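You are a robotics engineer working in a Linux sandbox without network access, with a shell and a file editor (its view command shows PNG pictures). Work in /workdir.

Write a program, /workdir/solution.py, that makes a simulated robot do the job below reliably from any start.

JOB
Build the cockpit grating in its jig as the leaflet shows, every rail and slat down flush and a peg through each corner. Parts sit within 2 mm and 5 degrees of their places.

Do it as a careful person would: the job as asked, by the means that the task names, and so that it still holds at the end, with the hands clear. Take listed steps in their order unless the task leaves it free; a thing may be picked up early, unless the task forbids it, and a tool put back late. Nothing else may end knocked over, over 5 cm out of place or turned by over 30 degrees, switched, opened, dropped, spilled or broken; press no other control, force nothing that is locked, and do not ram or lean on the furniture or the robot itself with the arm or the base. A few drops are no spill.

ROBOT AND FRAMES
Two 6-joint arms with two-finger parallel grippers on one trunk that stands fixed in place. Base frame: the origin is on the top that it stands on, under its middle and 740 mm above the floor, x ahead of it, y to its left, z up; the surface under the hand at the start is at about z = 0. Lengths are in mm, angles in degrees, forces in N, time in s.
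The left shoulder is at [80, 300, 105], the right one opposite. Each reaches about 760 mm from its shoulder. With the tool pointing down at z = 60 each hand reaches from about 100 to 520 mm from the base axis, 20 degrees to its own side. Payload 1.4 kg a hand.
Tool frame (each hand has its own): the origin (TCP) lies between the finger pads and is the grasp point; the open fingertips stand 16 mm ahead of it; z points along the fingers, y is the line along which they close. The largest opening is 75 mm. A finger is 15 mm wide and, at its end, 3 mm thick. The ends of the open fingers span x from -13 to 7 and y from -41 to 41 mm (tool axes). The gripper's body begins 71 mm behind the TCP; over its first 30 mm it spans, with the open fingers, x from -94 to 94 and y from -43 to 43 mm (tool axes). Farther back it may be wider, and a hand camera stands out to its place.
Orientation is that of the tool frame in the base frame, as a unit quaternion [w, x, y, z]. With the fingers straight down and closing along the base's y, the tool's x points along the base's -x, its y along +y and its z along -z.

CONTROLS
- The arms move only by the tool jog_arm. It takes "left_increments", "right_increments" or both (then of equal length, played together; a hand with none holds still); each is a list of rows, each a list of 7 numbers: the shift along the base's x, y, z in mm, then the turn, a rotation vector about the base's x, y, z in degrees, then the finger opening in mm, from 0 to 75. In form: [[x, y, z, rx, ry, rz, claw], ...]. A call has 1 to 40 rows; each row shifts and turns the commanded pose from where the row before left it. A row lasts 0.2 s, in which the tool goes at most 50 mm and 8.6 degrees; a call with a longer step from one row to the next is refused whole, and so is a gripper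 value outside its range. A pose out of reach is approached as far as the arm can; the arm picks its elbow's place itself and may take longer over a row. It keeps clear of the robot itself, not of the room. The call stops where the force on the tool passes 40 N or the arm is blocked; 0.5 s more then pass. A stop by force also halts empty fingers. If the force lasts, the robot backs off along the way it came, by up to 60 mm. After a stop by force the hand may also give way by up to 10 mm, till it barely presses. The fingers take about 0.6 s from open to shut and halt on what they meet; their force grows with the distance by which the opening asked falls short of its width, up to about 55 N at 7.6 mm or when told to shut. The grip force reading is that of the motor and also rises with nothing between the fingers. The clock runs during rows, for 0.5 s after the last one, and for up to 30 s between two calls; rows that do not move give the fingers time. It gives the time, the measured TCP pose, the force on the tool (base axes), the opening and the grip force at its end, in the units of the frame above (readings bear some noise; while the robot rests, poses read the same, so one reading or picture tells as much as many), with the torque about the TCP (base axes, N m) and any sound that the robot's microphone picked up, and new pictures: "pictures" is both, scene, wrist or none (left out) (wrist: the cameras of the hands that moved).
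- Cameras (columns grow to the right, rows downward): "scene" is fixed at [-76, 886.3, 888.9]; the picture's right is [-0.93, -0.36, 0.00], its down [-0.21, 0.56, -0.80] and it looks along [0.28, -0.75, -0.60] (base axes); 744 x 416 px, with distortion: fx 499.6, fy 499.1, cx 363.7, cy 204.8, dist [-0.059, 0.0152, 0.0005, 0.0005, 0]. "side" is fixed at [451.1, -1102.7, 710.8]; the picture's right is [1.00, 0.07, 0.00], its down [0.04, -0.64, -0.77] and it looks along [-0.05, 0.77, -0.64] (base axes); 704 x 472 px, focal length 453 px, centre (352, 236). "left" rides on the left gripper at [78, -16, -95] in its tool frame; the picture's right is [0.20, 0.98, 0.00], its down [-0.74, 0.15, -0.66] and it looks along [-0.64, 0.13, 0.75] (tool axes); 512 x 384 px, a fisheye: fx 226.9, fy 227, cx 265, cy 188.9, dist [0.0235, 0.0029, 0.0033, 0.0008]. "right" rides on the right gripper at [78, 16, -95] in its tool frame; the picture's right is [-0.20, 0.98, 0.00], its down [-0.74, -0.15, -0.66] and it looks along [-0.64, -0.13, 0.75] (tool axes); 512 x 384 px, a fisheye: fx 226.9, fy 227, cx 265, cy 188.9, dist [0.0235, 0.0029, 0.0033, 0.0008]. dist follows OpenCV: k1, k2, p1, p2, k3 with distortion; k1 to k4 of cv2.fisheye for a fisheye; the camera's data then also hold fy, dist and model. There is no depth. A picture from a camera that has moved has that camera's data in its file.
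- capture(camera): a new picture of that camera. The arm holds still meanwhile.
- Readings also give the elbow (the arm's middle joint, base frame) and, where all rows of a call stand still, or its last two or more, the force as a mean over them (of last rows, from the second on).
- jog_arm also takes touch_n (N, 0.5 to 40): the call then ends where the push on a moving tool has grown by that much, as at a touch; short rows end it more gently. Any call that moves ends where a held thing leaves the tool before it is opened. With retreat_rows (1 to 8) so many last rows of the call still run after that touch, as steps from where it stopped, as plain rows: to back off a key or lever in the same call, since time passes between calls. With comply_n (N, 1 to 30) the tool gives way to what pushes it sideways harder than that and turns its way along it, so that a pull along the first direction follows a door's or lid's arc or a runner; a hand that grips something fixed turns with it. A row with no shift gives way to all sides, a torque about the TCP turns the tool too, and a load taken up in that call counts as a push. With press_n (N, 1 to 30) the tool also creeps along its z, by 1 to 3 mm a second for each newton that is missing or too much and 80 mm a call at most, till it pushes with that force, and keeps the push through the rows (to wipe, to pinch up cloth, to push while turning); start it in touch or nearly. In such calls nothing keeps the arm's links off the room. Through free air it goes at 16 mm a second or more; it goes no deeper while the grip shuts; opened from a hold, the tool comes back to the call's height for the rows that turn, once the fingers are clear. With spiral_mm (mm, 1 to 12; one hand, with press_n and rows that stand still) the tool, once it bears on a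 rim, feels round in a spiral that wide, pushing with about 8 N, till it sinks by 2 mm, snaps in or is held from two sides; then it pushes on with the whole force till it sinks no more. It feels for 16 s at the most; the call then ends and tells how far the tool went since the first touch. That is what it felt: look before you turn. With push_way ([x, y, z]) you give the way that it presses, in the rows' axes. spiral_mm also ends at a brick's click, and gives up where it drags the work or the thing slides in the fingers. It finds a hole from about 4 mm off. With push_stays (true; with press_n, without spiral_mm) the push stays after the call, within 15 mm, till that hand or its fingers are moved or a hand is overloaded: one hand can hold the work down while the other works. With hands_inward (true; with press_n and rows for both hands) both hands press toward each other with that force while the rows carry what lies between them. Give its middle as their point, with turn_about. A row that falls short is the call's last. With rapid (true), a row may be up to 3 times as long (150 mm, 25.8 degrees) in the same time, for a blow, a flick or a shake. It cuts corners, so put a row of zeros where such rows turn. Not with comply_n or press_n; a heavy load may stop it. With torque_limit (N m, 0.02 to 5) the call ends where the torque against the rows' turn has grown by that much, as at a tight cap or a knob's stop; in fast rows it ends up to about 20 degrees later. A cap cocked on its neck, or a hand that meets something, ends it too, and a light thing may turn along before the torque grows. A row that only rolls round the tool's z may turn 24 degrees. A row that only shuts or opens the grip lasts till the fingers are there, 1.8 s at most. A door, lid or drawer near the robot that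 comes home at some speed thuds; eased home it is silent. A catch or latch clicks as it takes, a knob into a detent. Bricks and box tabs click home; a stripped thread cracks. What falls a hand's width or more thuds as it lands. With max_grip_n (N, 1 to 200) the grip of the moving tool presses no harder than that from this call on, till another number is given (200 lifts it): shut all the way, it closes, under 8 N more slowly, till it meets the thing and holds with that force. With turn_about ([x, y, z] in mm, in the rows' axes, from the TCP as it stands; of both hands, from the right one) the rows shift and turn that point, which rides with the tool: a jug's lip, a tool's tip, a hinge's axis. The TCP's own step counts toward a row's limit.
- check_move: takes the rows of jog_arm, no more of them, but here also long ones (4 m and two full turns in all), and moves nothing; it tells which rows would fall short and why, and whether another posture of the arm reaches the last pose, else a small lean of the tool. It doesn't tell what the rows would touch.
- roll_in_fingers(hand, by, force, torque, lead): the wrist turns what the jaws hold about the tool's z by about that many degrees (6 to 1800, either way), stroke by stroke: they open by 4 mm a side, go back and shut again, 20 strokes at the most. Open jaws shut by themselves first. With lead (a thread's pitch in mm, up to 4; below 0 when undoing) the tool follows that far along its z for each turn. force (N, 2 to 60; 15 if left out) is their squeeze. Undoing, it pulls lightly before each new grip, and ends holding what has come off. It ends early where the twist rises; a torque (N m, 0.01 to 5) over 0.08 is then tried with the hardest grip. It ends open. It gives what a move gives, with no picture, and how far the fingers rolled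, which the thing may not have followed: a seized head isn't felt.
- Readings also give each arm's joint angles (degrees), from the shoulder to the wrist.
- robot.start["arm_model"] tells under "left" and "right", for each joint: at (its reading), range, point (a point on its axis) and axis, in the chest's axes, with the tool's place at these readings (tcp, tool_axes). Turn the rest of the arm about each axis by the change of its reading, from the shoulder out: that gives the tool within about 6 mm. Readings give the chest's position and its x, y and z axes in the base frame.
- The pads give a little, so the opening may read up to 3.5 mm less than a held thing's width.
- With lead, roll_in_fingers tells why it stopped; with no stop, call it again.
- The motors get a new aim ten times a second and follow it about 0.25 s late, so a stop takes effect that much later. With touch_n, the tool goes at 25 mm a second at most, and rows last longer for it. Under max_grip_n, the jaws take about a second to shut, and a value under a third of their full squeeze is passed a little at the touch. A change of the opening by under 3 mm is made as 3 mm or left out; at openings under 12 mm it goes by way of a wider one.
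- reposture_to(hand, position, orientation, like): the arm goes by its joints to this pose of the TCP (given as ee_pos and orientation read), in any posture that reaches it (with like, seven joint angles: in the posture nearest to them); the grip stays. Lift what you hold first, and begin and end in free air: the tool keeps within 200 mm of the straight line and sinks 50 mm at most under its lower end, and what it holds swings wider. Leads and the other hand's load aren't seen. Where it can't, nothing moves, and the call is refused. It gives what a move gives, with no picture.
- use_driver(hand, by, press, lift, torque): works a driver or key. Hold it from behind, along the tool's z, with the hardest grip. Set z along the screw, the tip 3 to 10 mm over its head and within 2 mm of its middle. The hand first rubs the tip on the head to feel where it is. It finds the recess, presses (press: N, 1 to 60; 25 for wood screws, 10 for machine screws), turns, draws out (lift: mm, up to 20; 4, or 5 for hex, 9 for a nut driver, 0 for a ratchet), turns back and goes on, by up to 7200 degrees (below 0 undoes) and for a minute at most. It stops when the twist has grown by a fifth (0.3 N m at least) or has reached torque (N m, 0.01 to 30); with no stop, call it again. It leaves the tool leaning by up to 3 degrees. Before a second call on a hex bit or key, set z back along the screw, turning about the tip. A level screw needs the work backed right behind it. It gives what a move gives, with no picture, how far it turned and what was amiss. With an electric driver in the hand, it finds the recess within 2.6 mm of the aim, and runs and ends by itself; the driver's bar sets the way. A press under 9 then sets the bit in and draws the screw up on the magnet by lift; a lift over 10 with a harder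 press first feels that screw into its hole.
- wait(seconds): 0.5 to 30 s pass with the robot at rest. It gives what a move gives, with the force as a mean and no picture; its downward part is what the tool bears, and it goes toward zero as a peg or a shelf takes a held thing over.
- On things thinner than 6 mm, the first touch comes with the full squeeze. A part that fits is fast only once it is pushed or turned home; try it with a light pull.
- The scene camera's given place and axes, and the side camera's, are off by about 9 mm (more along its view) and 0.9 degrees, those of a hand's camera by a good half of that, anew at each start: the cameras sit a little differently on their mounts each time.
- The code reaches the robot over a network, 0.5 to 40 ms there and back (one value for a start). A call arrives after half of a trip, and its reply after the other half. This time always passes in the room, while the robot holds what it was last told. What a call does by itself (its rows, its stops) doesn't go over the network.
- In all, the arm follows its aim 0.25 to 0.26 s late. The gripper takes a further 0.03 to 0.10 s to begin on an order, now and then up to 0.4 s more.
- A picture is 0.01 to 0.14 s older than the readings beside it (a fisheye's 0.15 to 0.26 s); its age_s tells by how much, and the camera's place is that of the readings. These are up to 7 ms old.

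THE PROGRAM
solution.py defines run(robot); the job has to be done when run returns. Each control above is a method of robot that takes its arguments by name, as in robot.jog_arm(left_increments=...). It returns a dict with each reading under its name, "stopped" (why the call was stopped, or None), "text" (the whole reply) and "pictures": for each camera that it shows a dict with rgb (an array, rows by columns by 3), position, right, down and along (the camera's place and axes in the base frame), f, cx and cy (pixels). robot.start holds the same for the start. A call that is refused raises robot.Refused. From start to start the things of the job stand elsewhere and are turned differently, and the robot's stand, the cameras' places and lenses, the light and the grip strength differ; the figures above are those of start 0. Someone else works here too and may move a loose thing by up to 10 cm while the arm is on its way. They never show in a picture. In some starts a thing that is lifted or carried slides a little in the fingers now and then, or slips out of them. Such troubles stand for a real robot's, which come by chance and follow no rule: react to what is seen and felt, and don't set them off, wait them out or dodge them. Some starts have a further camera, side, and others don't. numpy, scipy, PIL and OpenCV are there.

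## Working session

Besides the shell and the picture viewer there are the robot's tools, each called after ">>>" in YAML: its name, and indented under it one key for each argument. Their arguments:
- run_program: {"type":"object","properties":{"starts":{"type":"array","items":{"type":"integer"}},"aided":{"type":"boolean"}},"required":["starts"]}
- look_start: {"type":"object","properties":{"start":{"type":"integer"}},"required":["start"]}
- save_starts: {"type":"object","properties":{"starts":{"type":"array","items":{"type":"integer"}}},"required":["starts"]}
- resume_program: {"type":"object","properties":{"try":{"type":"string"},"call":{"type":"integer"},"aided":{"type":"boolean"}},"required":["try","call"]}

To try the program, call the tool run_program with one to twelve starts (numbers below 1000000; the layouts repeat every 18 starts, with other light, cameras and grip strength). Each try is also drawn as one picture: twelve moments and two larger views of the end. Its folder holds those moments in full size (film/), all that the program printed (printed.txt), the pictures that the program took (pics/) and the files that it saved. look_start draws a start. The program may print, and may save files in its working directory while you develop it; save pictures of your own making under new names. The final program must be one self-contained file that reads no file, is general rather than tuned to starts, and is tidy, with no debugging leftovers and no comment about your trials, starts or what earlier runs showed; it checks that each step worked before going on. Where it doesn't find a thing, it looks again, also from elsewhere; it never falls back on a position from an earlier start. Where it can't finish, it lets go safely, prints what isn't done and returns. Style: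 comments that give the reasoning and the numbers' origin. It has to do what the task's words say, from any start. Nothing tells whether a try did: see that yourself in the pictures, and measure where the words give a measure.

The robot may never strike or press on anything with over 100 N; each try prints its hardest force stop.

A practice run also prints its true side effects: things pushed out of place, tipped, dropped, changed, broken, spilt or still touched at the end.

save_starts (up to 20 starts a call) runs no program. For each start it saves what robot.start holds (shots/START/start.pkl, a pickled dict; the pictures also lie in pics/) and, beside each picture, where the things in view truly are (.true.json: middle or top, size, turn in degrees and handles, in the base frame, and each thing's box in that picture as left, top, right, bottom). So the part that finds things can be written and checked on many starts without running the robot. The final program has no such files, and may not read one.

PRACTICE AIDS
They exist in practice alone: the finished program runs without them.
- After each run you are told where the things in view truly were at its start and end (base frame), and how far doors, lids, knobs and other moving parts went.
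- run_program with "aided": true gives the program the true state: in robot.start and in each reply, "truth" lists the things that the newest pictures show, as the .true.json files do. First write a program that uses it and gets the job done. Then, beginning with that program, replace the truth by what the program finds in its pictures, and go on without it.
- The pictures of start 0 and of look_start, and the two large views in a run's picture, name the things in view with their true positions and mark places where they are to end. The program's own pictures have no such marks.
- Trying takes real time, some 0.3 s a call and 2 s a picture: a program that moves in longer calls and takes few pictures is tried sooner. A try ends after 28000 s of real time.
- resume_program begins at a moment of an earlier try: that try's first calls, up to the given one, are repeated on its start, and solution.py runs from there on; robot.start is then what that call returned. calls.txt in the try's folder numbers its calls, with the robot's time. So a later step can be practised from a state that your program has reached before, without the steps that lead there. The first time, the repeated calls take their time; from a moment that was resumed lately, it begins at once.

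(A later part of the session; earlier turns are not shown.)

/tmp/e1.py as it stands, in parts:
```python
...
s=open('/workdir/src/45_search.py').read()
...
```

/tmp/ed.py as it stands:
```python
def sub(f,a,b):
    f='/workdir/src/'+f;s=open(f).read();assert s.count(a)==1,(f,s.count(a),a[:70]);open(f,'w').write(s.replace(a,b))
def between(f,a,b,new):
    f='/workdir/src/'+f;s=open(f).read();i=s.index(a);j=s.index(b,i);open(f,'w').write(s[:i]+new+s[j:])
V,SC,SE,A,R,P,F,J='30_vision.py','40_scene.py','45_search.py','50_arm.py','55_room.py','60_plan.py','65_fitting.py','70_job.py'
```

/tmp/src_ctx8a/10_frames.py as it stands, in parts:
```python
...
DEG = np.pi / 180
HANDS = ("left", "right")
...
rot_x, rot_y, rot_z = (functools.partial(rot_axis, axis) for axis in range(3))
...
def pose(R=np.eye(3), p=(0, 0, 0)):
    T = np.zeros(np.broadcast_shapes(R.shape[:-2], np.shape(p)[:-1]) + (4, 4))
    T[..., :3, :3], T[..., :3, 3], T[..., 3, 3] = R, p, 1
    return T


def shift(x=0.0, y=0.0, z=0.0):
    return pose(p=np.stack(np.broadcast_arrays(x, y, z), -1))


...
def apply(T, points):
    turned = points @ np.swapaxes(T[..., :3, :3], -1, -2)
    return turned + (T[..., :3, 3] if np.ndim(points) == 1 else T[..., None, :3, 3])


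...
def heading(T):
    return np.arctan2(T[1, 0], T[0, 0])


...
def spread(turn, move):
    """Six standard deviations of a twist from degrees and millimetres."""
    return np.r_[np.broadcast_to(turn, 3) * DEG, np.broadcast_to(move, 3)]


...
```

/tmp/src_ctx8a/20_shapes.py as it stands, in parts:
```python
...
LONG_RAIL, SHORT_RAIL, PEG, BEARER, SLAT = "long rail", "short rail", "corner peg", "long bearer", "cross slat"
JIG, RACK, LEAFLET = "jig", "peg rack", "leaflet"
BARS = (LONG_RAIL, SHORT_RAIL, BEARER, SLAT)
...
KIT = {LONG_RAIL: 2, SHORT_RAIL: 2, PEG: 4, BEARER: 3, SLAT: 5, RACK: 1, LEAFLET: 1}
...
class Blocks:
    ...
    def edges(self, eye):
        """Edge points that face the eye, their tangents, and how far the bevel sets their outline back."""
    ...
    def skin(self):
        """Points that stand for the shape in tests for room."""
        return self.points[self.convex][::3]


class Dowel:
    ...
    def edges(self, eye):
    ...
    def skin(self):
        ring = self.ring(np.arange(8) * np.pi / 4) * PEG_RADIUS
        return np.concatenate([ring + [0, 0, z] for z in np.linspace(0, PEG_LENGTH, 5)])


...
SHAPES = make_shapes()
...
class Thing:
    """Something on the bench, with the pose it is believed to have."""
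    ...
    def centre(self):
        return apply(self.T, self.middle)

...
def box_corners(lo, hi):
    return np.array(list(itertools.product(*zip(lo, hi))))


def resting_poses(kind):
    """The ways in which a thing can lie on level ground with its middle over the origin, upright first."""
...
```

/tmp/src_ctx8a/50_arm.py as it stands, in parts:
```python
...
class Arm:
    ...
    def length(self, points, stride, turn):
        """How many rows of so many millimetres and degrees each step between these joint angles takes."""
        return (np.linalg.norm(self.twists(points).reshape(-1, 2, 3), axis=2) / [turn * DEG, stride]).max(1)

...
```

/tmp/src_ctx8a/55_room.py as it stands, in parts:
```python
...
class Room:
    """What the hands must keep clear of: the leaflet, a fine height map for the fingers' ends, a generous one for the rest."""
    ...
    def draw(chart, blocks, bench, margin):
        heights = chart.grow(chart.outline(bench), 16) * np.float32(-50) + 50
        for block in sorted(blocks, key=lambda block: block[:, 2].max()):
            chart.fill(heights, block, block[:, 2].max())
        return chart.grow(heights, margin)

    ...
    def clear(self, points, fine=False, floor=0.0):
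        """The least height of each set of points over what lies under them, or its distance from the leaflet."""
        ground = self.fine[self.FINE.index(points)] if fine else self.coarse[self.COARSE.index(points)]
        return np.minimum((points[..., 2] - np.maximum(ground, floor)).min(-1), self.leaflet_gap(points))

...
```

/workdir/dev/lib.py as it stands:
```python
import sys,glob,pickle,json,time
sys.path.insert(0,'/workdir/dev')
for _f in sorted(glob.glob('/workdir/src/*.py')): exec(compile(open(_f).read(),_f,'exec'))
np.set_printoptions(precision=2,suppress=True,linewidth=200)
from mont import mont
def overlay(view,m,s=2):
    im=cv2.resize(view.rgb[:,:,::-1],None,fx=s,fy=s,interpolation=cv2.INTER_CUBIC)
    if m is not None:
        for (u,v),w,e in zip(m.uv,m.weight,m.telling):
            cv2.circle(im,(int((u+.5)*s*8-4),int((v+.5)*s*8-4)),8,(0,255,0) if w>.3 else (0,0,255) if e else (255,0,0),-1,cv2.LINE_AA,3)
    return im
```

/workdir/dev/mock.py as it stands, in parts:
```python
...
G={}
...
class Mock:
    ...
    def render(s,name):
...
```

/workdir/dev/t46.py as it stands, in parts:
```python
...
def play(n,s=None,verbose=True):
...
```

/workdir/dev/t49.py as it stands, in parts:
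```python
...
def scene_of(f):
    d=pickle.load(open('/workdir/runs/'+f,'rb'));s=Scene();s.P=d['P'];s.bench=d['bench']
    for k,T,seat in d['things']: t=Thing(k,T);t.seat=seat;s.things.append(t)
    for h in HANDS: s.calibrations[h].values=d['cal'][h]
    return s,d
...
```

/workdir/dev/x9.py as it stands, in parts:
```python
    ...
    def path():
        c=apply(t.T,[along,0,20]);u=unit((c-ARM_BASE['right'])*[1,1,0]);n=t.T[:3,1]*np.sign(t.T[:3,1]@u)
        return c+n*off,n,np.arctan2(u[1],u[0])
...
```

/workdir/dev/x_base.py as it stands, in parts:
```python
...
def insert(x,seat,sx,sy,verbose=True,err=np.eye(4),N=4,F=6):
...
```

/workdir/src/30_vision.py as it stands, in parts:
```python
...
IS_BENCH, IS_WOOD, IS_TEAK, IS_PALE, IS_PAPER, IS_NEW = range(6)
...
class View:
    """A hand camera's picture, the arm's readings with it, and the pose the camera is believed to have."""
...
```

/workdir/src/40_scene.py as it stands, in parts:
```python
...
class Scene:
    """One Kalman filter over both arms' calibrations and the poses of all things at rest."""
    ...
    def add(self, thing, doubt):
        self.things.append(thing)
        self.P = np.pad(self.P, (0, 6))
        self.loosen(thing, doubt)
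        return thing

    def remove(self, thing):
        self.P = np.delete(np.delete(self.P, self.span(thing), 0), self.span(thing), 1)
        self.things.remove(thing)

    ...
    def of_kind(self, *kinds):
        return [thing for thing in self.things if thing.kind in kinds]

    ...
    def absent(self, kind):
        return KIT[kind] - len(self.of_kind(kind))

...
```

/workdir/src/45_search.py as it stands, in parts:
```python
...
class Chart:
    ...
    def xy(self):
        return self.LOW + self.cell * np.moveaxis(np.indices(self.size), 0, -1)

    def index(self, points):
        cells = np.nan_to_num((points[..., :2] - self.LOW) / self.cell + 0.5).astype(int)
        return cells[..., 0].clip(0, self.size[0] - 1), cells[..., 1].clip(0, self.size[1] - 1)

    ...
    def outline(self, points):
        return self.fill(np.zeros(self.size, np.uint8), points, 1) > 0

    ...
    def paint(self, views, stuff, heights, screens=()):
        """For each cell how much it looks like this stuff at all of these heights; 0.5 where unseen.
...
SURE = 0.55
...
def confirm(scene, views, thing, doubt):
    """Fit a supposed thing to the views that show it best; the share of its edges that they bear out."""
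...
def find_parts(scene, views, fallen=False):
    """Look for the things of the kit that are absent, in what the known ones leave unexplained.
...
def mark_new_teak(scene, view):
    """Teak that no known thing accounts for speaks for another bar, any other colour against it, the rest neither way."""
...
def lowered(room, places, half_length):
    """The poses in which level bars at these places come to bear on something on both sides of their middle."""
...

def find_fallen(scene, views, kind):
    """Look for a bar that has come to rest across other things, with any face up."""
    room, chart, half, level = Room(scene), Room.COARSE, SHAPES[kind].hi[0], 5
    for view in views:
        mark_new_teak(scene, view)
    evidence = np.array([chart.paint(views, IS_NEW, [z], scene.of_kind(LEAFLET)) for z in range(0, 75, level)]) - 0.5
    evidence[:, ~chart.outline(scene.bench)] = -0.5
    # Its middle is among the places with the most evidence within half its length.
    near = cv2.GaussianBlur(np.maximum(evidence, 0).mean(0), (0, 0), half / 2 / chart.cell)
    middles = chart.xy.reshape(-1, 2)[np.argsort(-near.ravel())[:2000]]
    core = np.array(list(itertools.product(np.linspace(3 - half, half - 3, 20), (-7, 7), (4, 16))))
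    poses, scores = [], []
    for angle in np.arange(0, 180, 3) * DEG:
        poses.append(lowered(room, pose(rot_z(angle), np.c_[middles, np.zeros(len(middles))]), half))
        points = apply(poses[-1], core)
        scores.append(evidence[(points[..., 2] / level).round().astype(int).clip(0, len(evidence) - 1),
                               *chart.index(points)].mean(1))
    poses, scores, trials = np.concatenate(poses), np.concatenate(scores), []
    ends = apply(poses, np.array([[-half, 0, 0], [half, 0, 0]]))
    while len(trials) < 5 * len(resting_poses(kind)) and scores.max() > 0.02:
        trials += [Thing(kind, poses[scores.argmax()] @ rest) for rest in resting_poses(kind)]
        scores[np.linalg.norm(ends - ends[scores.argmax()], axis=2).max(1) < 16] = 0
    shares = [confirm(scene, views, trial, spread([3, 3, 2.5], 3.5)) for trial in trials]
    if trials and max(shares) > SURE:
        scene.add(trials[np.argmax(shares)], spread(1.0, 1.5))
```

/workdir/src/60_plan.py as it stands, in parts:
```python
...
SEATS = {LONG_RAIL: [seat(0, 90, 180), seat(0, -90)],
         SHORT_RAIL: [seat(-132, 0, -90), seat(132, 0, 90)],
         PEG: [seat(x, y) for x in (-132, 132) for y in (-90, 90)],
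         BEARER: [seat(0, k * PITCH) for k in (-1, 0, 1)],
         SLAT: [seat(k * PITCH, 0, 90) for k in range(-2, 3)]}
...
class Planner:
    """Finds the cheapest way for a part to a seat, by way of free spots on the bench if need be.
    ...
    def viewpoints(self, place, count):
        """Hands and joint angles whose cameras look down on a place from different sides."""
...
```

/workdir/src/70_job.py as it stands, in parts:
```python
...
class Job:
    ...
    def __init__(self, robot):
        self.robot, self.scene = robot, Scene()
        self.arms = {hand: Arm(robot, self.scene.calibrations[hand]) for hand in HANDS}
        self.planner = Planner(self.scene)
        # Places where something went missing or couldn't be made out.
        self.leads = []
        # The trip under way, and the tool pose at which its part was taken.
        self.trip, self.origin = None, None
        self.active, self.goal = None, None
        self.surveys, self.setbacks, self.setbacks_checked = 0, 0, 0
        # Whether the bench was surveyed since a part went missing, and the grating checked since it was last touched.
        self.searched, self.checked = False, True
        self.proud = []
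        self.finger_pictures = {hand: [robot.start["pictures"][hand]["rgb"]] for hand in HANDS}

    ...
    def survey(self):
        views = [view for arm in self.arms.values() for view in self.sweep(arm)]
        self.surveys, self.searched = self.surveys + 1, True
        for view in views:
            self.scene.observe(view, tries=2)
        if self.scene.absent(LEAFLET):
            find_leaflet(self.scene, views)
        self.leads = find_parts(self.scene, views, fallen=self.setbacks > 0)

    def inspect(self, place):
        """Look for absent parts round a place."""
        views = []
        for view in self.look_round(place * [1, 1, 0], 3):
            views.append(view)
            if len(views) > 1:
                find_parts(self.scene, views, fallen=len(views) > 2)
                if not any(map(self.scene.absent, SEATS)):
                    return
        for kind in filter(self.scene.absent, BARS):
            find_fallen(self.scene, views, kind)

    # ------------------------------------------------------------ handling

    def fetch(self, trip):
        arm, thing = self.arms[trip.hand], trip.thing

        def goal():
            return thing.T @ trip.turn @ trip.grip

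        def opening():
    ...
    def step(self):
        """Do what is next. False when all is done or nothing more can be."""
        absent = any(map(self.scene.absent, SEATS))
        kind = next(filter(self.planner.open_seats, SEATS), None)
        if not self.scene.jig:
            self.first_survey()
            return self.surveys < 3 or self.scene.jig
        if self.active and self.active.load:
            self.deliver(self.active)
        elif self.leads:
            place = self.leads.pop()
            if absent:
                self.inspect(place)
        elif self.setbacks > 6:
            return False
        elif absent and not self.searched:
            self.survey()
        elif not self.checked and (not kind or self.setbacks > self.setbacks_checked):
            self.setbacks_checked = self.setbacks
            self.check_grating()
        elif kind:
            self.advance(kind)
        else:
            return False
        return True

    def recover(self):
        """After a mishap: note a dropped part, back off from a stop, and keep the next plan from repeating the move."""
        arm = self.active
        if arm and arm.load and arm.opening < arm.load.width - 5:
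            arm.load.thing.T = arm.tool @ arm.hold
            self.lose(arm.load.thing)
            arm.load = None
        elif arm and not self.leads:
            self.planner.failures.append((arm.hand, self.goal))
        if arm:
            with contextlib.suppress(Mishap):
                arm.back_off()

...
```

```bash
cd /workdir && cat /tmp/ed.py; cat dev/trace.py; cat dev/s.py; cat dev/build.py
```

```text
def sub(f,a,b):
    f='/workdir/src/'+f;s=open(f).read();assert s.count(a)==1,(f,s.count(a),a[:70]);open(f,'w').write(s.replace(a,b))
def between(f,a,b,new):
    f='/workdir/src/'+f;s=open(f).read();i=s.index(a);j=s.index(b,i);open(f,'w').write(s[:i]+new+s[j:])
V,SC,SE,A,R,P,F,J='30_vision.py','40_scene.py','45_search.py','50_arm.py','55_room.py','60_plan.py','65_fitting.py','70_job.py'
# ---- development tracer (not part of the solution)
import pickle,time,os,traceback,resource
np.set_printoptions(precision=1,suppress=True,linewidth=220)
def P(*a):
    with open('out.txt','a') as f: print(*a,file=f)
def show(T): return '[%.1f %.1f %.1f|%.1f %.1f %.1f]'%(*T[:3,3],*(rot_vector(T[:3,:3])/DEG))
def nm(t): return ''.join(w[0] for w in t.kind.split())+'(%d,%d)'%tuple(t.centre[:2])
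class Counter:
    def __init__(s,robot,n=0): s.r=robot;s.n=n;s.start=robot.start;s.Refused=robot.Refused;s.truth=robot.start.get('truth');s.t=robot.start.get('time_s',0);s.worst=0
    def __getattr__(s,k):
        f=getattr(s.r,k)
        def g(**kw):
            o=f(**kw);s.n+=1;s.t=o.get('time_s',s.t)
            if o.get('truth'): s.truth=o['truth']
            if o.get('stopped') or re.search('reach|meet|thud|heard|sound|left the',o.get('text','')): P('   !!',s.n,o.get('stopped'),'|',re.findall(r'[^\n]*(?:reach|meet|thud|heard|sound|left the)[^\n]*',o['text'])[:2])
            return o
        return g
def overlay(view,s=1.5):
    m=view.edges;im=cv2.resize(view.rgb[:,:,::-1],None,fx=s,fy=s,interpolation=cv2.INTER_CUBIC)
    if m is not None:
        for (u,v),w,e in zip(m.uv,m.weight,m.telling):
            cv2.circle(im,(int((u+.5)*s*8-4),int((v+.5)*s*8-4)),6,(0,255,0) if w>.3 else (0,0,255) if e else (255,0,0),-1,cv2.LINE_AA,3)
    return im
def freeze(j):
    th=lambda t:(t.kind,t.T,t.seat)
    return dict(n=j.robot.n,P=j.scene.P,cal={h:c.values for h,c in j.scene.calibrations.items()},things=[th(t) for t in j.scene.things],bench=j.scene.bench,
        arms={h:{**{k:v for k,v in vars(a).items() if k not in('robot','calibration','load','reply')},'reply':{k:v for k,v in a.reply.items() if k!='pictures'}} for h,a in j.arms.items()},
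        load=j.active and j.active.load and {**vars(j.active.load),'thing':th(j.active.load.thing)},trip=j.trip and tuple(j.trip)[1:],active=j.active and j.active.hand,
        job={k:v for k,v in vars(j).items() if k not in('robot','scene','arms','planner','trip','active')},failures=j.planner.failures)
def thaw(j,d):
    def th(k,T,seat): t=Thing(k,T);t.seat=seat;return t
    j.robot.n=d['n'];j.scene.P=d['P'];j.scene.bench=d['bench'];j.scene.things=[th(*t) for t in d['things']];vars(j).update(d['job']);j.planner.failures=d['failures']
    for h in HANDS: j.scene.calibrations[h].values=d['cal'][h];vars(j.arms[h]).update(d['arms'][h])
    j.active=d['active'] and j.arms[d['active']]
    if d['load']: l=j.active.load=Load.__new__(Load);vars(l).update(d['load']);l.thing=th(*l.thing)
    j.trip=d['trip'] and Trip(d['load'] and l.thing,*d['trip'])
def wrap(cls,name,before=None,after=None):
    f=getattr(cls,name)
    def g(s,*a,**k):
        if before: before(s,*a,**k)
        o=f(s,*a,**k)
        if after: after(s,o,*a,**k)
        return o
    setattr(cls,name,g)
def at(j): return '#%d t%d'%(j.robot.n,j.robot.t)
def saw(j,v,arm,slack=1,tries=1):
    d=twist_between(np.eye(4),arm.drift,v.eye);e=v.edges
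    low=[nm(t)+'%.2f/%d'%e.agreement(t) for t in e.things if e.agreement(t)[1]>10 and e.agreement(t)[0]<.55] if e else 'NO EDGES'
    P('    look',j.robot.n,'drift %.2f %.1f'%(np.linalg.norm(d[:3])/DEG,np.linalg.norm(d[3:])),('hold '+show(arm.hold@j.trip.grip)+' %.2f/%d'%e.agreement(arm.load.thing)) if arm.load and e else '',low or '')
    if arm.load and getattr(j,'_place',None) is not None and slack==1 and (inverse(j._place)@arm.load.thing.T)[2,3]<45: P('      at',show(inverse(j._place)@arm.load.thing.T))
    if slack>1 and arm.load: P('      END',show(inverse(j._place)@arm.load.thing.T),'F',arm.reply[arm.hand+'_contact_force'])
    cv2.imwrite('o%04d.jpg'%j.robot.n,overlay(v),[cv2.IMWRITE_JPEG_QUALITY,80])
def looking(j,arm,slack=1,tries=1):
    d=freeze(j);d['P']=d['P'].astype(np.float32);d['trip']=d['trip'] and (*d['trip'][:4],None,None,None);d['job']={};d['hand']=arm.hand;d['slack']=slack;d['truth']=j.robot.truth
    pickle.dump(d,open('look_%d.pkl'%(j.robot.n+1),'wb'))
wrap(Job,'look',looking,saw)
_rs=Job.run_steps
def run_steps(arm,place,steps):
    _rs(arm,place,steps);P('    ran',len(steps),show(inverse(place)@arm.tool@arm.hold))
Job.run_steps=staticmethod(run_steps)
def fetching(j,t):
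    j._place=None;G=t.grip;T=t.thing.T@t.turn@G
    P(at(j),'FETCH',nm(t.thing),t.hand,'tip',apply(G,TIP),'tilt %.0f'%(np.arccos(-T[2,2])/DEG),'askew %.0f'%(np.arcsin(T[2,1])/DEG),'spots',len(t.places)-len(t.seats),'q',(j.arms[t.hand].calibration.joints(T)/DEG).round())
wrap(Job,'fetch',fetching)
wrap(Job,'set_down',lambda j,a,p,g:P(at(j),'SETDOWN',show(p),g))
wrap(Job,'put_in',lambda j,a,p,g,n:P(at(j),'PUTIN',a.load.thing.kind,n,'gap',g,'q',(a.joints(p@inverse(a.hold))/DEG).round()))
def working(j,a,p,m): j._place=p;P('  ',at(j),'WORK',m)
wrap(Job,'work_in',working)
def accepted(j,ok,t,n,views):
    if ok and j._was is not None: return
    c=min([k for k in j.robot.truth if k['name']==t.kind],key=lambda k:np.linalg.norm(k['centre']-t.centre),default=None) if j.robot.truth else None
    P('  ',at(j),'ACCEPT' if ok else 'REJECT',nm(t),j._mis,['%.2f/%d'%v.agreement(t) for v in views],('truth',c['centre'],c['tilt'],c['foot_top_z']) if c else '')
def accepting(j,t,n,views): o=j.misfit(t,n);j._mis=np.array([abs(o[:,:2]).max(),o[:,2].max()]);j._was=t.seat;views[1:] and P('      review',nm(t),j._mis,['%.2f/%d'%v.agreement(t) for v in views])
wrap(Job,'accept',accepting,accepted)
wrap(Job,'press',lambda j,t,n:P('  ',at(j),'PRESS',nm(t)))
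wrap(Job,'check_grating',lambda j:P(at(j),'CHECK'))
wrap(Job,'put_back',lambda j,a:P(at(j),'PUTBACK'))
wrap(Load,'learn',lambda l,v,c:traceback.extract_stack()[-3].name=='follow_slide' and P('    SLIDE',show(inverse(l.grasp)@inverse(v.T)@l.thing.T)))
wrap(Job,'swing',lambda j,p:P(at(j),'SWING',nm(p.thing),round(heading(p.thing.T)/DEG),p.hand,'to',show(p.end),'tilt',(np.arccos(-(p.thing.T@p.tools)[:,2,2])/DEG).round()))
wrap(Job,'lose',lambda j,t:P('  ',at(j),'LOST',nm(t)))
wrap(Job,'inspect',lambda j,p:P(at(j),'INSPECT',p),lambda j,o,p:P('    absent',{k:j.scene.absent(k) for k in KIT if j.scene.absent(k)},'last',[nm(t)+show(t.T) for t in j.scene.things[-1:]]))
for _n in('first_survey','survey'): wrap(Job,_n,after=lambda j,o:P(at(j),'SURVEYED absent',{k:j.scene.absent(k) for k in KIT if j.scene.absent(k)},'leads',np.round(j.leads).tolist(),'fingers',list(j.finger_pictures)))
wrap(Job,'recover',lambda j:P('  ',at(j),'MISHAP',traceback.format_exc().strip().split('\n')[-1][-150:]))
def glided(a,o,T,stride=0,within=np.inf,corrections=3):
    if within<2.1: P('    glide miss %.1f'%a.miss(T),end_note(a,T))
def end_note(a,T): return show(inverse(T)@a.tool) if a.miss(T)>2 else ''
wrap(Arm,'glide',after=glided)
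wrap(Arm,'grip',after=lambda a,o,c:c==0 and a.opening>3 and P('    gripped',a.opening))
MOVES=[]
_fo=Arm.follow
def follow(a,points,stride=38.0,claw=None):
    m=dict(n=a.robot.n,hand=a.hand,q0=a.q.copy(),aim0=a.aim.copy(),sag=a.sag.copy(),goal=np.array(points[-1]),stride=stride,load=a.load and a.load.thing.kind)
    _fo(a,points,stride,claw);m.update(q=a.q.copy(),aim=a.aim.copy());MOVES.append(m)
Arm.follow=follow
def stepping(j):
    pickle.dump(MOVES,open('moves.pkl','wb'))
    pickle.dump(freeze(j),open('state_%d.pkl'%j.robot.n,'wb'))
    SEEN[j.robot.n]=SEEN.get(j.robot.n,0)+1
    if STOP(j) or SEEN[j.robot.n]>25 or j.robot.t>TMAX: raise KeyboardInterrupt
STOP=lambda j:False
SEEN={};TMAX=1900
RESUME=None
wrap(Job,'step',stepping)
def run(robot):
    if RESUME: 
        d=pickle.load(open('/workdir/runs/'+RESUME,'rb'));robot.start={**pickle.load(open('/workdir/shots/0/start.pkl','rb'))}
    j=Job(Counter(robot))
    if RESUME: thaw(j,d)
    if 'MOCK' in globals(): MOCK.job=j
    try: MAIN(j)
    except KeyboardInterrupt: print('stopped by tracer')
    except Exception: P(traceback.format_exc());raise
    P(at(j),'END cpu %d mem %d'%(time.process_time(),resource.getrusage(resource.RUSAGE_SELF).ru_maxrss/1024),'open',{k:j.planner.open_seats(k) for k in SEATS if j.planner.open_seats(k)})
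MAIN=lambda j:j.run()
"""one line per start: a letter code per event, plus the notable lines"""
import sys,glob,re
for d in sorted(glob.glob('/workdir/runs/%s_start%s'%(sys.argv[1],sys.argv[2] if len(sys.argv)>2 else '*'))):
    out=[]
    for l in open(d+'/out.txt'):
        n=(re.search(r'#(\d+)',l) or [0,''])[1]
        if 'FETCH' in l: m=re.search(r'FETCH (\S+) (\w).*askew (\S+)',l);out.append(' %s:%s%s%s'%(n,m[1],m[2],'~' if abs(float(m[3]))>5 else ''))
        elif 'WORK' in l: out.append('W')
        elif 'ran 6' in l: out.append('p')
        elif 'SETDOWN' in l: out.append('D')
        elif 'ACCEPT' in l: out.append('+')
        elif 'REJECT' in l: out.append('[%s rej %s]'%(n,l.split()[3]))
        elif 'PRESS' in l: out.append('P')
        elif 'CHECK' in l: out.append(' %s:CHECK'%n)
        elif 'PUTBACK' in l: out.append('B')
        elif 'SLIDE' in l: out.append('~')
        elif 'SWING' in l: out.append(' %s:SWING'%n)
        elif 'LOST' in l: out.append('[%s lost %s]'%(n,l.split()[-1]))
        elif 'INSPECT' in l: out.append('I')
        elif 'SURVEYED' in l: out.append(' S%s%s'%(n,re.search(r'absent (\{.*?\})',l)[1].replace('{}','')))
        elif 'MISHAP' in l: out.append('[%s !%s]'%(n,l.split('Mishap: ')[-1].strip()[-28:]))
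        elif '!!' in l: out.append('[!!%s]'%l.strip()[3:70])
        elif 'END cpu' in l: out.append(' '+l.strip()[:120])
        elif 'Error' in l: out.append(l)
    s=''.join(out);s=re.sub(r'(\[\d+ ![^\]]*\])\1+',r'\1*',s)
    print(d.split('/')[-1],s[:1800],'\n')
import sys,glob
def source(): return '\n\n'.join(open(f).read().rstrip()+'\n' for f in sorted(glob.glob('/workdir/src/*.py')))
if __name__=='__main__':
    s=source()
    for f in sys.argv[1:]: s+='\n\n'+open(f).read()
    open('/workdir/solution.py','w').write(s);compile(s,'solution.py','exec')
```

```bash
cd /workdir && cat > dev/t51.py <<'EOF'
"""flat search against fallen search on mock pictures"""
import sys,os;sys.path.insert(0,'/workdir/dev')
import mock;from mock import *
rng=np.random.default_rng(int(sys.argv[1]))
log=[]
c0=G['confirm']
def conf(s,v,t,d):
    r=c0(s,v,t,d);log.append((r,t));return r
G['confirm']=conf
for n in map(int,sys.argv[2:]):
    m=Mock(n);s=Scene();s.bench=m.bench
    for h in HANDS: s.calibrations[h].values=m.cal[h].values.copy()
    s.P*=1e-4
    t=[t for t in m.things if t.kind in BARS][rng.integers(12)]
    for k in m.things:
        if k is not t: s.add(Thing(k.kind,k.T),spread(.1,.3))
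    place=pose(rot_z(rng.uniform(0,6.3)),(rng.uniform(250,450),rng.uniform(-550,0),0));rests=resting_poses(t.kind)
    room=Room(s);room.coarse=room.draw(room.COARSE,[apply(k.T,box_corners(lo,hi)) for k in s.things if k.kind not in(PEG,LEAFLET) for lo,hi in zip(k.shape.los,k.shape.his)],s.bench,6)
    t.T=lowered(room,place[None],t.shape.hi[0])[0]@rests[rng.integers(len(rests))]
    views=[]
    for h,q in Planner(s).viewpoints(t.centre*[1,1,0]+[20,20,0],3):
        m.q[h]=q;m.open[h]=0.;views.append(View(m.render(h),s.calibrations[h],q,np.zeros(6),0.))
    out=[]
    for f in (lambda:find_parts(s,views[:2]),lambda:find_parts(s,views),lambda:find_fallen(s,views,t.kind)):
        log.clear();t0=time.time();f()
        if s.absent(t.kind): out.append('none %.2f'%max([0]+[l[0] for l in log]))
        else:
            f=s.things[-1];s.remove(f);sh=max(l[0] for l in log if l[1] is f)
            out.append('%.2f d%.0f a%.0f cut%.0f'%(sh,np.linalg.norm(f.centre-t.centre),np.arccos(min(1,f.T[:3,2]@t.T[:3,2]))/DEG,Room(s).clear(apply(f.T,(f.shape.skin()-f.middle)*[.95,.6,1]+f.middle),fine=True)))
    print(n,t.kind,t.centre.round(),'tilt %.0f'%(np.arcsin(t.T[2,0])/DEG),' | '.join(out),flush=True)
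EOF
python dev/build.py dev/trace.py; (timeout 560 python dev/t51.py 1 0 1 2 3 4 5 8 9 > /tmp/a.txt 2>&1 & timeout 560 python dev/t51.py 2 10 12 13 14 15 16 17 0 > /tmp/b.txt 2>&1; wait); cat /tmp/a.txt /tmp/b.txt
```

```text
0 long bearer [279. -28.  30.] tilt 0 none 0.00 | none 0.00 | 0.93 d1 a0 cut1
1 long bearer [ 416. -325.   30.] tilt 0 none 0.47 | none 0.41 | 0.93 d0 a1 cut-9
2 cross slat [ 401. -254.   29.] tilt -1 0.83 d7 a179 cut-6 | 0.81 d7 a179 cut-6 | 0.93 d0 a0 cut1
3 long rail [ 311. -300.   35.] tilt 1 0.67 d26 a0 cut-14 | 0.62 d26 a0 cut-14 | 0.95 d0 a0 cut7
4 long rail [ 291. -406.   30.] tilt 0 0.65 d22 a180 cut-20 | 0.63 d22 a180 cut-20 | none 0.00
5 cross slat [347. -11.  30.] tilt -0 none 0.00 | none 0.00 | 0.85 d1 a1 cut5
8 short rail [ 358. -398.   36.] tilt 0 none 0.00 | none 0.00 | 0.90 d1 a0 cut7
9 short rail [ 351. -486.   28.] tilt -11 0.69 d19 a169 cut-20 | 0.63 d19 a169 cut-20 | 0.94 d0 a0 cut2
10 long bearer [ 413. -499.   60.] tilt 0 none 0.00 | none 0.00 | none 0.00
12 long bearer [ 288. -520.   30.] tilt -0 0.67 d25 a0 cut-20 | none 0.00 | 0.91 d1 a0 cut0
13 cross slat [ 362. -467.   10.] tilt 0 0.95 d0 a0 cut4 | 0.93 d0 a0 cut4 | 0.94 d1 a1 cut5
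14 short rail [ 335. -201.   31.] tilt -2 none 0.38 | none 0.32 | 0.94 d1 a0 cut7
15 long rail [ 328. -447.   36.] tilt 0 0.70 d23 a0 cut-14 | none 0.00 | 0.92 d1 a0 cut7
16 cross slat [ 428. -123.   26.] tilt -3 0.85 d4 a0 cut-2 | 0.84 d4 a0 cut-2 | 0.95 d0 a0 cut4
17 long rail [ 345. -169.   32.] tilt -2 0.78 d10 a0 cut-0 | 0.70 d5 a0 cut0 | 0.93 d1 a0 cut6
0 long bearer [290. -64.  30.] tilt 1 none 0.00 | none 0.00 | 0.94 d0 a0 cut0
```

```bash
cd /workdir && cat > /tmp/e1.py <<'EOF'
exec(open('/tmp/ed.py').read())
between(SE,'def find_fallen(scene, views, kind):','    room, chart, half','''def find_fallen(scene, views, kind):
    """Look for a bar that may have come to rest across other things, with any face up."""
''')
sub(SE,'''    for angle in np.arange(0, 180, 3) * DEG:
        poses.append(lowered(room, pose(rot_z(angle), np.c_[middles, np.zeros(len(middles))]), half))
        points = apply(poses[-1], core)
''','''    for angle in np.arange(0, 180, 3) * DEG:
        flat = pose(rot_z(angle), np.c_[middles, np.zeros(len(middles))])
        # The generous map also lifts a bar that only lies close beside something.
        poses.append(np.r_[flat, lowered(room, flat, half)])
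        points = apply(poses[-1], core)
''')
sub(SE,"while len(trials) < 5 * len(resting_poses(kind))","while len(trials) < 6 * len(resting_poses(kind))")
EOF
python /tmp/e1.py; python dev/build.py dev/trace.py
sed -i 's/for f in (lambda:find_parts(s,views\[:2\]),lambda:find_parts(s,views),/for f in (/; s/lambda:find_fallen(s,views,t.kind)):/lambda:find_fallen(s,views,t.kind),):/' dev/t51.py
sed -i "s/    print(n,t.kind/    cv2.imwrite('\/tmp\/v%d.png'%n,np.hstack([v.rgb[:,:,::-1] for v in views]))\n    print(n,round(time.time()-t0),t.kind/" dev/t51.py
(timeout 560 python dev/t51.py 1 0 1 2 3 4 5 8 9 > /tmp/a.txt 2>&1 & timeout 560 python dev/t51.py 2 10 12 13 14 15 16 17 > /tmp/b.txt 2>&1; wait); cat /tmp/a.txt /tmp/b.txt
```

```text
0 11 long bearer [279. -28.  30.] tilt 0 0.93 d1 a0 cut1
1 13 long bearer [ 416. -325.   30.] tilt 0 0.93 d0 a1 cut-10
2 11 cross slat [ 401. -254.   29.] tilt -1 0.93 d0 a0 cut1
3 24 long rail [ 311. -300.   35.] tilt 1 0.95 d0 a0 cut6
4 2 long rail [ 291. -406.   30.] tilt 0 none 0.00
5 8 cross slat [347. -11.  30.] tilt -0 0.85 d1 a1 cut5
8 16 short rail [ 358. -398.   36.] tilt 0 0.90 d1 a0 cut7
9 7 short rail [ 351. -486.   28.] tilt -11 0.94 d0 a0 cut1
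10 2 long bearer [ 413. -499.   60.] tilt 0 none 0.00
12 10 long bearer [ 288. -520.   30.] tilt -0 0.91 d1 a0 cut0
13 7 cross slat [ 362. -467.   10.] tilt 0 0.94 d1 a1 cut5
14 16 short rail [ 335. -201.   31.] tilt -2 0.94 d1 a0 cut7
15 19 long rail [ 328. -447.   36.] tilt 0 0.92 d1 a0 cut7
16 10 cross slat [ 428. -123.   26.] tilt -3 0.95 d0 a0 cut4
17 26 long rail [ 345. -169.   32.] tilt -2 0.94 d0 a0 cut6
```

View /tmp/v4.png

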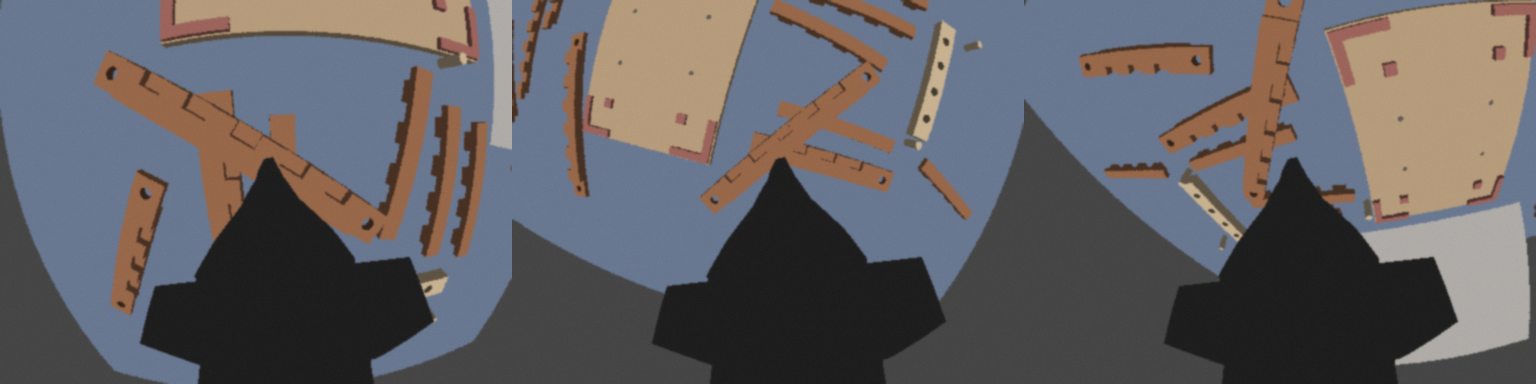

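```bash
cd /workdir && cat > /tmp/d.py <<'EOF'
import re
s=open('/workdir/dev/t51.py').read()
s=s.replace("    out=[]\n","""    if n!=4: continue
    room, chart, half, level = Room(s), Room.COARSE, t.shape.hi[0], 5
    for view in views: mark_new_teak(s, view)
    ev = np.array([chart.paint(views, IS_NEW, [z], s.of_kind(LEAFLET)) for z in range(0, 75, level)]) - 0.5
    flat=pose(rot_z(heading(t.T)),t.centre*[1,1,0])[None];L=lowered(room,flat,half);print(L.round(1))
    core = np.array(list(itertools.product(np.linspace(3 - half, half - 3, 20), (-7, 7), (4, 16))))
    for T in (L[0],shift(z=20)@flat[0]):
        p=apply(T,core);print(ev[(p[..., 2] / level).round().astype(int).clip(0, 14),*chart.index(p)].mean())
    near = cv2.GaussianBlur(np.maximum(ev, 0).mean(0), (0, 0), half / 2 / chart.cell)
    print(chart.xy.reshape(-1, 2)[np.argsort(-near.ravel())[:2000]].mean(0))
    cv2.imwrite('/tmp/a.png',cv2.resize(np.hstack([((ev[k]+.5)*255)[60:260,60:300] for k in (2,6)]),None,fx=2,fy=2))
    out=[]
""")
exec(s)
EOF
python /tmp/d.py 1 0 1 2 3 4
```

```text
[[[   0.8    0.6   -0.   290.7]
  [  -0.6    0.8    0.  -405.7]
  [   0.     0.     1.    20. ]
  [   0.     0.     0.     1. ]]]
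0.31490138223318065
0.31490138223318065
[ 285.2 -402.4]
4 2 long rail [ 291. -406.   30.] tilt 0 none 0.00[ WARN:0@5.380] global loadsave.cpp:1063 imwrite_ Unsupported depth image for selected encoder is fallbacked to CV_8U.
```

```bash
cd /workdir && cat > /tmp/d.py <<'EOF'
import re
s=open('/workdir/dev/t51.py').read()
s=s.replace("    out=[]\n","""    if n!=4: continue
    src=open('/workdir/src/45_search.py').read();src=src[src.index('def find_fallen'):].replace("    ends = ","    print(np.isnan(scores).sum(),np.nanmax(scores),poses[np.nanargmax(scores)].round(1))\\n    ends = ").replace("    if trials and","    print(len(trials),np.round(shares,2))\\n    if trials and")
    exec(src,G);find_fallen=G['find_fallen'];print([(k,s.absent(k)) for k in KIT])
    out=[]
""")
exec(s)
EOF
python /tmp/d.py 1 0 1 2 3 4
```

```text
[('long rail', 1), ('short rail', 0), ('corner peg', 0), ('long bearer', 0), ('cross slat', 0), ('peg rack', 0), ('leaflet', 0)]
0 0.4312579767073915 [[  -0.2   -0.5    0.8  218. ]
 [   0.1   -0.8   -0.5 -350. ]
 [   1.     0.     0.2  586.2]
 [   0.     0.     0.     1. ]]
48 [0. 0. 0. 0. 0. 0. 0. 0. 0. 0. 0. 0. 0. 0. 0. 0. 0. 0. 0. 0. 0. 0. 0. 0. 0. 0. 0. 0. 0. 0. 0. 0. 0. 0. 0. 0. 0. 0. 0. 0. 0. 0. 0. 0. 0. 0. 0. 0.]
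4 2 long rail [ 291. -406.   30.] tilt 0 none 0.00
```

```bash
cd /workdir && cat > /tmp/e1.py <<'EOF'
exec(open('/tmp/ed.py').read())
f='/workdir/src/45_search.py';s=open(f).read();s=s[:s.index('def find_fallen')]
s+='''def likely_rests(scene, evidence, level, kind):
    """Bars of this kind, with each face up, in the six places that the evidence on each level speaks for most."""
    room, chart, half = Room(scene), Room.COARSE, SHAPES[kind].hi[0]
    # Its middle is among the places with the most evidence within half its length.
    near = cv2.GaussianBlur(np.maximum(evidence, 0).mean(0), (0, 0), half / 2 / chart.cell)
    middles = chart.xy.reshape(-1, 2)[np.argsort(-near.ravel())[:2000]]
    core = np.array(list(itertools.product(np.linspace(3 - half, half - 3, 20), (-7, 7), (4, 16))))
    poses, scores = [], []
    for angle in np.arange(0, 180, 3) * DEG:
        flat = pose(rot_z(angle), np.c_[middles, np.zeros(len(middles))])
        # The generous map also lifts a bar that only lies close beside something.
        poses.append(np.r_[flat, lowered(room, flat, half)])
        points = apply(poses[-1], core)
        levels = (points[..., 2] / level).round().astype(int).clip(0, len(evidence) - 1)
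        scores.append(evidence[(levels, *chart.index(points))].mean(1))
    poses, scores = np.concatenate(poses), np.concatenate(scores)
    ends = apply(poses, np.array([[-half, 0, 0], [half, 0, 0]]))
    for _ in range(6):
        best = scores.argmax()
        if scores[best] > 0.02:
            yield from (Thing(kind, poses[best] @ rest) for rest in resting_poses(kind))
        scores[np.linalg.norm(ends - ends[best], axis=2).max(1) < 16] = 0


def find_fallen(scene, views):
    """Look for a bar that was dropped, and so may lie across other things."""
    chart, level = Room.COARSE, 5
    for view in views:
        mark_new_teak(scene, view)
    evidence = np.array([chart.paint(views, IS_NEW, [z], scene.of_kind(LEAFLET)) for z in range(0, 80, level)]) - 0.5
    evidence[-1] = evidence[:, ~chart.outline(scene.bench)] = -0.5
    trials = [trial for kind in filter(scene.absent, BARS) for trial in likely_rests(scene, evidence, level, kind)]
    shares = [confirm(scene, views, trial, spread([3, 3, 2.5], 3.5)) for trial in trials]
    # Among so many trials, a wrong one can borrow more of its neighbours' edges.
    if trials and max(shares) > SURE + 0.1:
        scene.add(trials[np.argmax(shares)], spread(1.0, 1.5))
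'''
open(f,'w').write(s)
between(J,'            if len(views) > 1:\n                find_parts','    # ------------------------------------------------------------ handling','''            if len(views) == 2 and not self.dropped:
                find_parts(self.scene, views)
                if not any(map(self.scene.absent, SEATS)):
                    return
        # The search for flat parts would mistake a bar that lies on others, so it comes second.
        if self.dropped and any(map(self.scene.absent, BARS)):
            find_fallen(self.scene, views)
        find_parts(self.scene, views, fallen=True)

''')
sub(J,"fallen=self.setbacks > 0)","fallen=self.dropped or self.setbacks > 0)")
sub(J,'''        # Whether the bench was surveyed since a part went missing, and the grating checked since it was last touched.
        self.searched, self.checked = False, True
''','''        # Whether a part that is missing was dropped, whether the bench was surveyed since it went missing,
        # and whether the grating was checked since it was last touched.
        self.dropped, self.searched, self.checked = False, False, True
''')
sub(J,'''            arm.load = None
        elif arm and not''','''            arm.load, self.dropped = None, True
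        elif arm and not''')
sub(J,'''        kind = next(filter(self.planner.open_seats, SEATS), None)
''','''        kind = next(filter(self.planner.open_seats, SEATS), None)
        self.dropped &= absent
''')
EOF
python /tmp/e1.py; python dev/build.py dev/trace.py; python --version
sed -i 's/find_fallen(s,views,t.kind)/find_fallen(s,views)/' dev/t51.py
(timeout 560 python dev/t51.py 1 0 1 2 3 4 5 > /tmp/a.txt 2>&1 & timeout 560 python dev/t49.py > /tmp/b.txt 2>&1; wait); cat /tmp/a.txt /tmp/b.txt; cat dev/t49.py dev/t46.py
```

```text
Python 3.13.15
0 6 long bearer [279. -28.  30.] tilt 0 0.93 d1 a0 cut1
1 6 long bearer [ 416. -325.   30.] tilt 0 0.93 d0 a1 cut-10
2 5 cross slat [ 401. -254.   29.] tilt -1 0.93 d0 a0 cut1
3 9 long rail [ 311. -300.   35.] tilt 1 0.95 d0 a0 cut6
4 8 long rail [ 291. -406.   30.] tilt 0 0.93 d0 a0 cut0
5 4 cross slat [347. -11.  30.] tilt -0 0.85 d1 a1 cut5
[ 607.35 -771.32   10.  ] 138.29931329053375 offsets [ 0.98  0.83 -1.19 -2.55 -0.73 -5.28] [-5.33  0.5  -5.35] bench y -894.0
[ 671.56 -828.53   10.01] 811.1516850554464
[ 543.14 -714.11   10.  ] 639.1834010388072
0 586 x 53 z 13 pitch 47 roll 0 flip 180 [-41.  69. -61. -52.  -1.   5.]
12 603 x 47 z 13 pitch 48 roll -11 flip 180 [-44.  69. -59. -56.   9.  -2.]
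22 636 x 48 z 13 pitch 49 roll -22 flip 180 [-47.  66. -52. -62.  18.  -8.]
30 644 x 41 z 12 pitch 50 roll -30 flip 180 [-49.  70. -56. -63.  24. -14.]
exec(open('/workdir/dev/lib.py').read())
def scene_of(f):
    d=pickle.load(open('/workdir/runs/'+f,'rb'));s=Scene();s.P=d['P'];s.bench=d['bench']
    for k,T,seat in d['things']: t=Thing(k,T);t.seat=seat;s.things.append(t)
    for h in HANDS: s.calibrations[h].values=d['cal'][h]
    return s,d
if __name__=='__main__':
  s,d=scene_of('029_start31/state_510.pkl');t,=[t for t in s.of_kind(SLAT) if t.seat is None];c=s.calibrations['right']
  print(t.centre,heading(t.T)/DEG,'offsets',c.values[:6]/DEG,c.values[8:11],'bench y',s.bench[:,1].min())
  for e in (-86,86): p=apply(t.T,np.array([e,0,10.]));print(p,np.linalg.norm((p-c.base(c.values)[:3,3]-ARM_BASE['right'])[:2]))
  room=Room(s,t)
  # best continuous grip
  rng=np.random.default_rng(0);N=200000
  for ask in (0,12,22,30):
    pitch=rng.uniform(20,65,N)*DEG*rng.choice([-1,1],N);flip=rng.integers(0,2,N)*np.pi;roll=rng.uniform(-ask,ask,N)*DEG
    R=rot_x(roll)@rot_y(pitch)@DOWN@rot_z(flip);x=rng.uniform(-86,86,N);z=rng.uniform(5,13,N)
    T=t.T@pose(R,np.c_[x,0*x,z]-R@TIP);q=c.joints(T);sp=c.spare(q);ok=np.flatnonzero(sp>1*DEG)
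    head=room.headroom('right',q[ok],T[ok],16.);ok=ok[head>2]
    if len(ok):
        k=ok[np.abs(x[ok]).argmin()];print(ask,len(ok),'x %.0f z %.0f pitch %.0f roll %.0f flip %.0f'%(x[k],z[k],pitch[k]/DEG,roll[k]/DEG,flip[k]/DEG),(q[k]/DEG).round())
    else: print(ask,'none')
"""planner-only loop"""
exec(open('/workdir/dev/lib.py').read())
import types
def world(n):
    th,bench=pickle.load(open(f'/workdir/dev/world_{n}.pkl','rb'));s=Scene();s.bench=bench
    for k,T in th: s.add(Thing(k,T),ON_THE_BENCH)
    if n==7 and s.absent(PEG): s.add(Thing(PEG,shift(746,-411)),ON_THE_BENCH)
    return s
def nm(t): return ''.join(w[0] for w in t.kind.split())+'(%d,%d)'%tuple(t.centre[:2])
class FakeArm:
    def __init__(s,scene,hand,trip):
        s.hand,s.calibration=hand,scene.calibrations[hand];s.hold=inverse(trip.turn@trip.grip) if 0 else inverse(trip.grip)
        s.load=types.SimpleNamespace(thing=trip.thing,width=trip.width);s.q=s.calibration.joints(trip.thing.T@trip.turn@trip.grip)
    def joints(s,T): return s.calibration.joints(T)
def play(n,s=None,verbose=True):
    s=s or world(n);j=Job.__new__(Job);j.scene=s;j.planner=p=Planner(s);log=[];t0=time.time();trips=0
    for step in range(70):
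        kind=next(filter(p.open_seats,SEATS),None)
        if not kind: break
        if not j.unseated(kind): log.append('ABSENT '+kind);break
        k,plan=next(((k,x) for k,x in enumerate(j.plans(kind)) if x),(None,None))
        if plan is None: log.append('STUCK '+' '.join(map(nm,j.unseated(kind))));break
        if isinstance(plan,Push):
            log.append('push '+nm(plan.thing)+'%d'%max(np.arccos(-(plan.thing.T@plan.tools)[:,2,2])/DEG));plan.thing.T=plan.end;continue
        trips+=1;t=plan.thing;name=nm(t);tool=t.T@plan.turn@plan.grip;s.remove(t);a=FakeArm(s,plan.hand,plan);c=p.destination(a,plan,2 if plan.seats else 8)
        tilt=np.arccos(-tool[2,2])/DEG;note=('t%d'%tilt if tilt>42 else '')+('ask%d'%abs(np.arcsin(tool[2,1])/DEG) if abs(tool[2,1])>.05 else '')
        if not c: log.append('NODEST '+name);s.add(t,ON_THE_BENCH);p.failures.append((plan.hand,tool));continue
        t.T=c.place.copy();s.add(t,ON_THE_BENCH)
        if c.seat is None: log.append(name+plan.hand[0]+note+'>spot')
        else:
            t.seat=c.seat;t.T[2,3]+=BOARD_TOP-t.corners[:,2].min();s.remove(t)
            m=Job.mirrors(j,a,t.T);s.add(t,ON_THE_BENCH)
            st=np.arccos(-(t.T@plan.grip)[2,2])/DEG
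            if note or len(m)<1 or st>35: log.append(name+plan.hand[0]+note+'>S%d m%d'%(st,len(m)))
    print(n,'trips',trips,'%ds'%(time.time()-t0),' | '.join(log),flush=True)
if __name__=='__main__':
    for n in map(int,sys.argv[1:]): play(n)
```

```bash
cd /workdir && cat > /tmp/d.py <<'EOF'
__name__='x'
exec(open('/workdir/dev/t46.py').read());exec(open('/workdir/dev/t49.py').read().split('\n',1)[1])
s,d=scene_of('029_start31/state_510.pkl');play(31,s)
for n in (0,1,2,3,4,5,6): play(n)
EOF
(timeout 570 python /tmp/d.py > /tmp/a.txt 2>&1 & timeout 570 python dev/t46.py 7 8 9 10 12 13 14 15 16 17 > /tmp/b.txt 2>&1; wait); cat /tmp/a.txt /tmp/b.txt
```

```text
31 trips 2 1s cs(607,-771)rt44>spot
0 trips 19 11s cp(541,-656)r>S39 m4 | lb(314,310)l>spot | cs(430,-700)r>spot | push cs(743,-490)62 | cs(684,-511)r>spot
1 trips 20 10s lr(341,-28)r>spot | cp(561,-694)rt46>spot | lb(482,309)l>spot | cs(605,-498)rask12>spot
2 trips 17 6s lb(253,340)l>spot | push cs(690,-443)43
3 trips 19 9s lb(473,152)l>spot | lb(341,241)l>spot | cs(707,-594)rt50ask12>spot
4 trips 19 9s lr(399,41)l>spot | cp(547,-658)r>spot | cp(668,-437)rt52ask11>spot
5 trips 19 9s lb(435,293)l>spot | lb(378,208)l>spot | push cs(698,-582)47 | cs(670,-603)rt43>spot
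6 trips 20 12s cp(634,-536)rt46>spot | lb(440,230)l>spot | push cs(492,-821)41 | cs(492,-786)r>spot | push cs(694,-685)63 | cs(661,-698)rt48>spot
7 trips 19 9s cp(605,-603)rt46>spot | cp(742,-407)rt57>spot | lb(585,259)l>spot
8 trips 18 7s cp(573,-602)r>spot | cs(395,-698)rask12>spot
9 trips 20 10s lr(367,2)l>spot | lb(406,227)l>spot | cs(637,-609)rt43>spot | cs(655,-536)r>spot
10 trips 21 13s lr(404,351)l>spot | cp(392,-267)r>spot | cp(568,-248)r>spot | cp(547,-316)r>spot | push lb(471,713)33 | cs(553,-45)r>S37 m4 | push cs(676,-105)40 | cs(652,-148)r>spot
12 trips 19 11s cs(464,-393)r>spot | cp(662,-533)rt46>spot | lb(273,312)l>spot | cs(532,-697)rt43>S43 m4
13 trips 18 9s cp(624,-550)r>S39 m4 | cs(606,-771)rt43>spot | cs(577,-485)rt43>spot
14 trips 20 10s lr(380,-19)l>spot | cp(603,-579)r>spot | lb(382,338)l>spot | cs(676,-501)r>spot
15 trips 18 10s cp(664,-405)r>S39 m4 | cp(695,-334)rt47ask12>spot | cs(569,-353)r>spot
16 trips 17 6s lb(484,299)l>spot | push cs(654,-526)43
17 trips 19 9s cp(657,-513)rt46>spot | lb(321,235)l>spot | cs(620,-644)rt45ask12>spot
```

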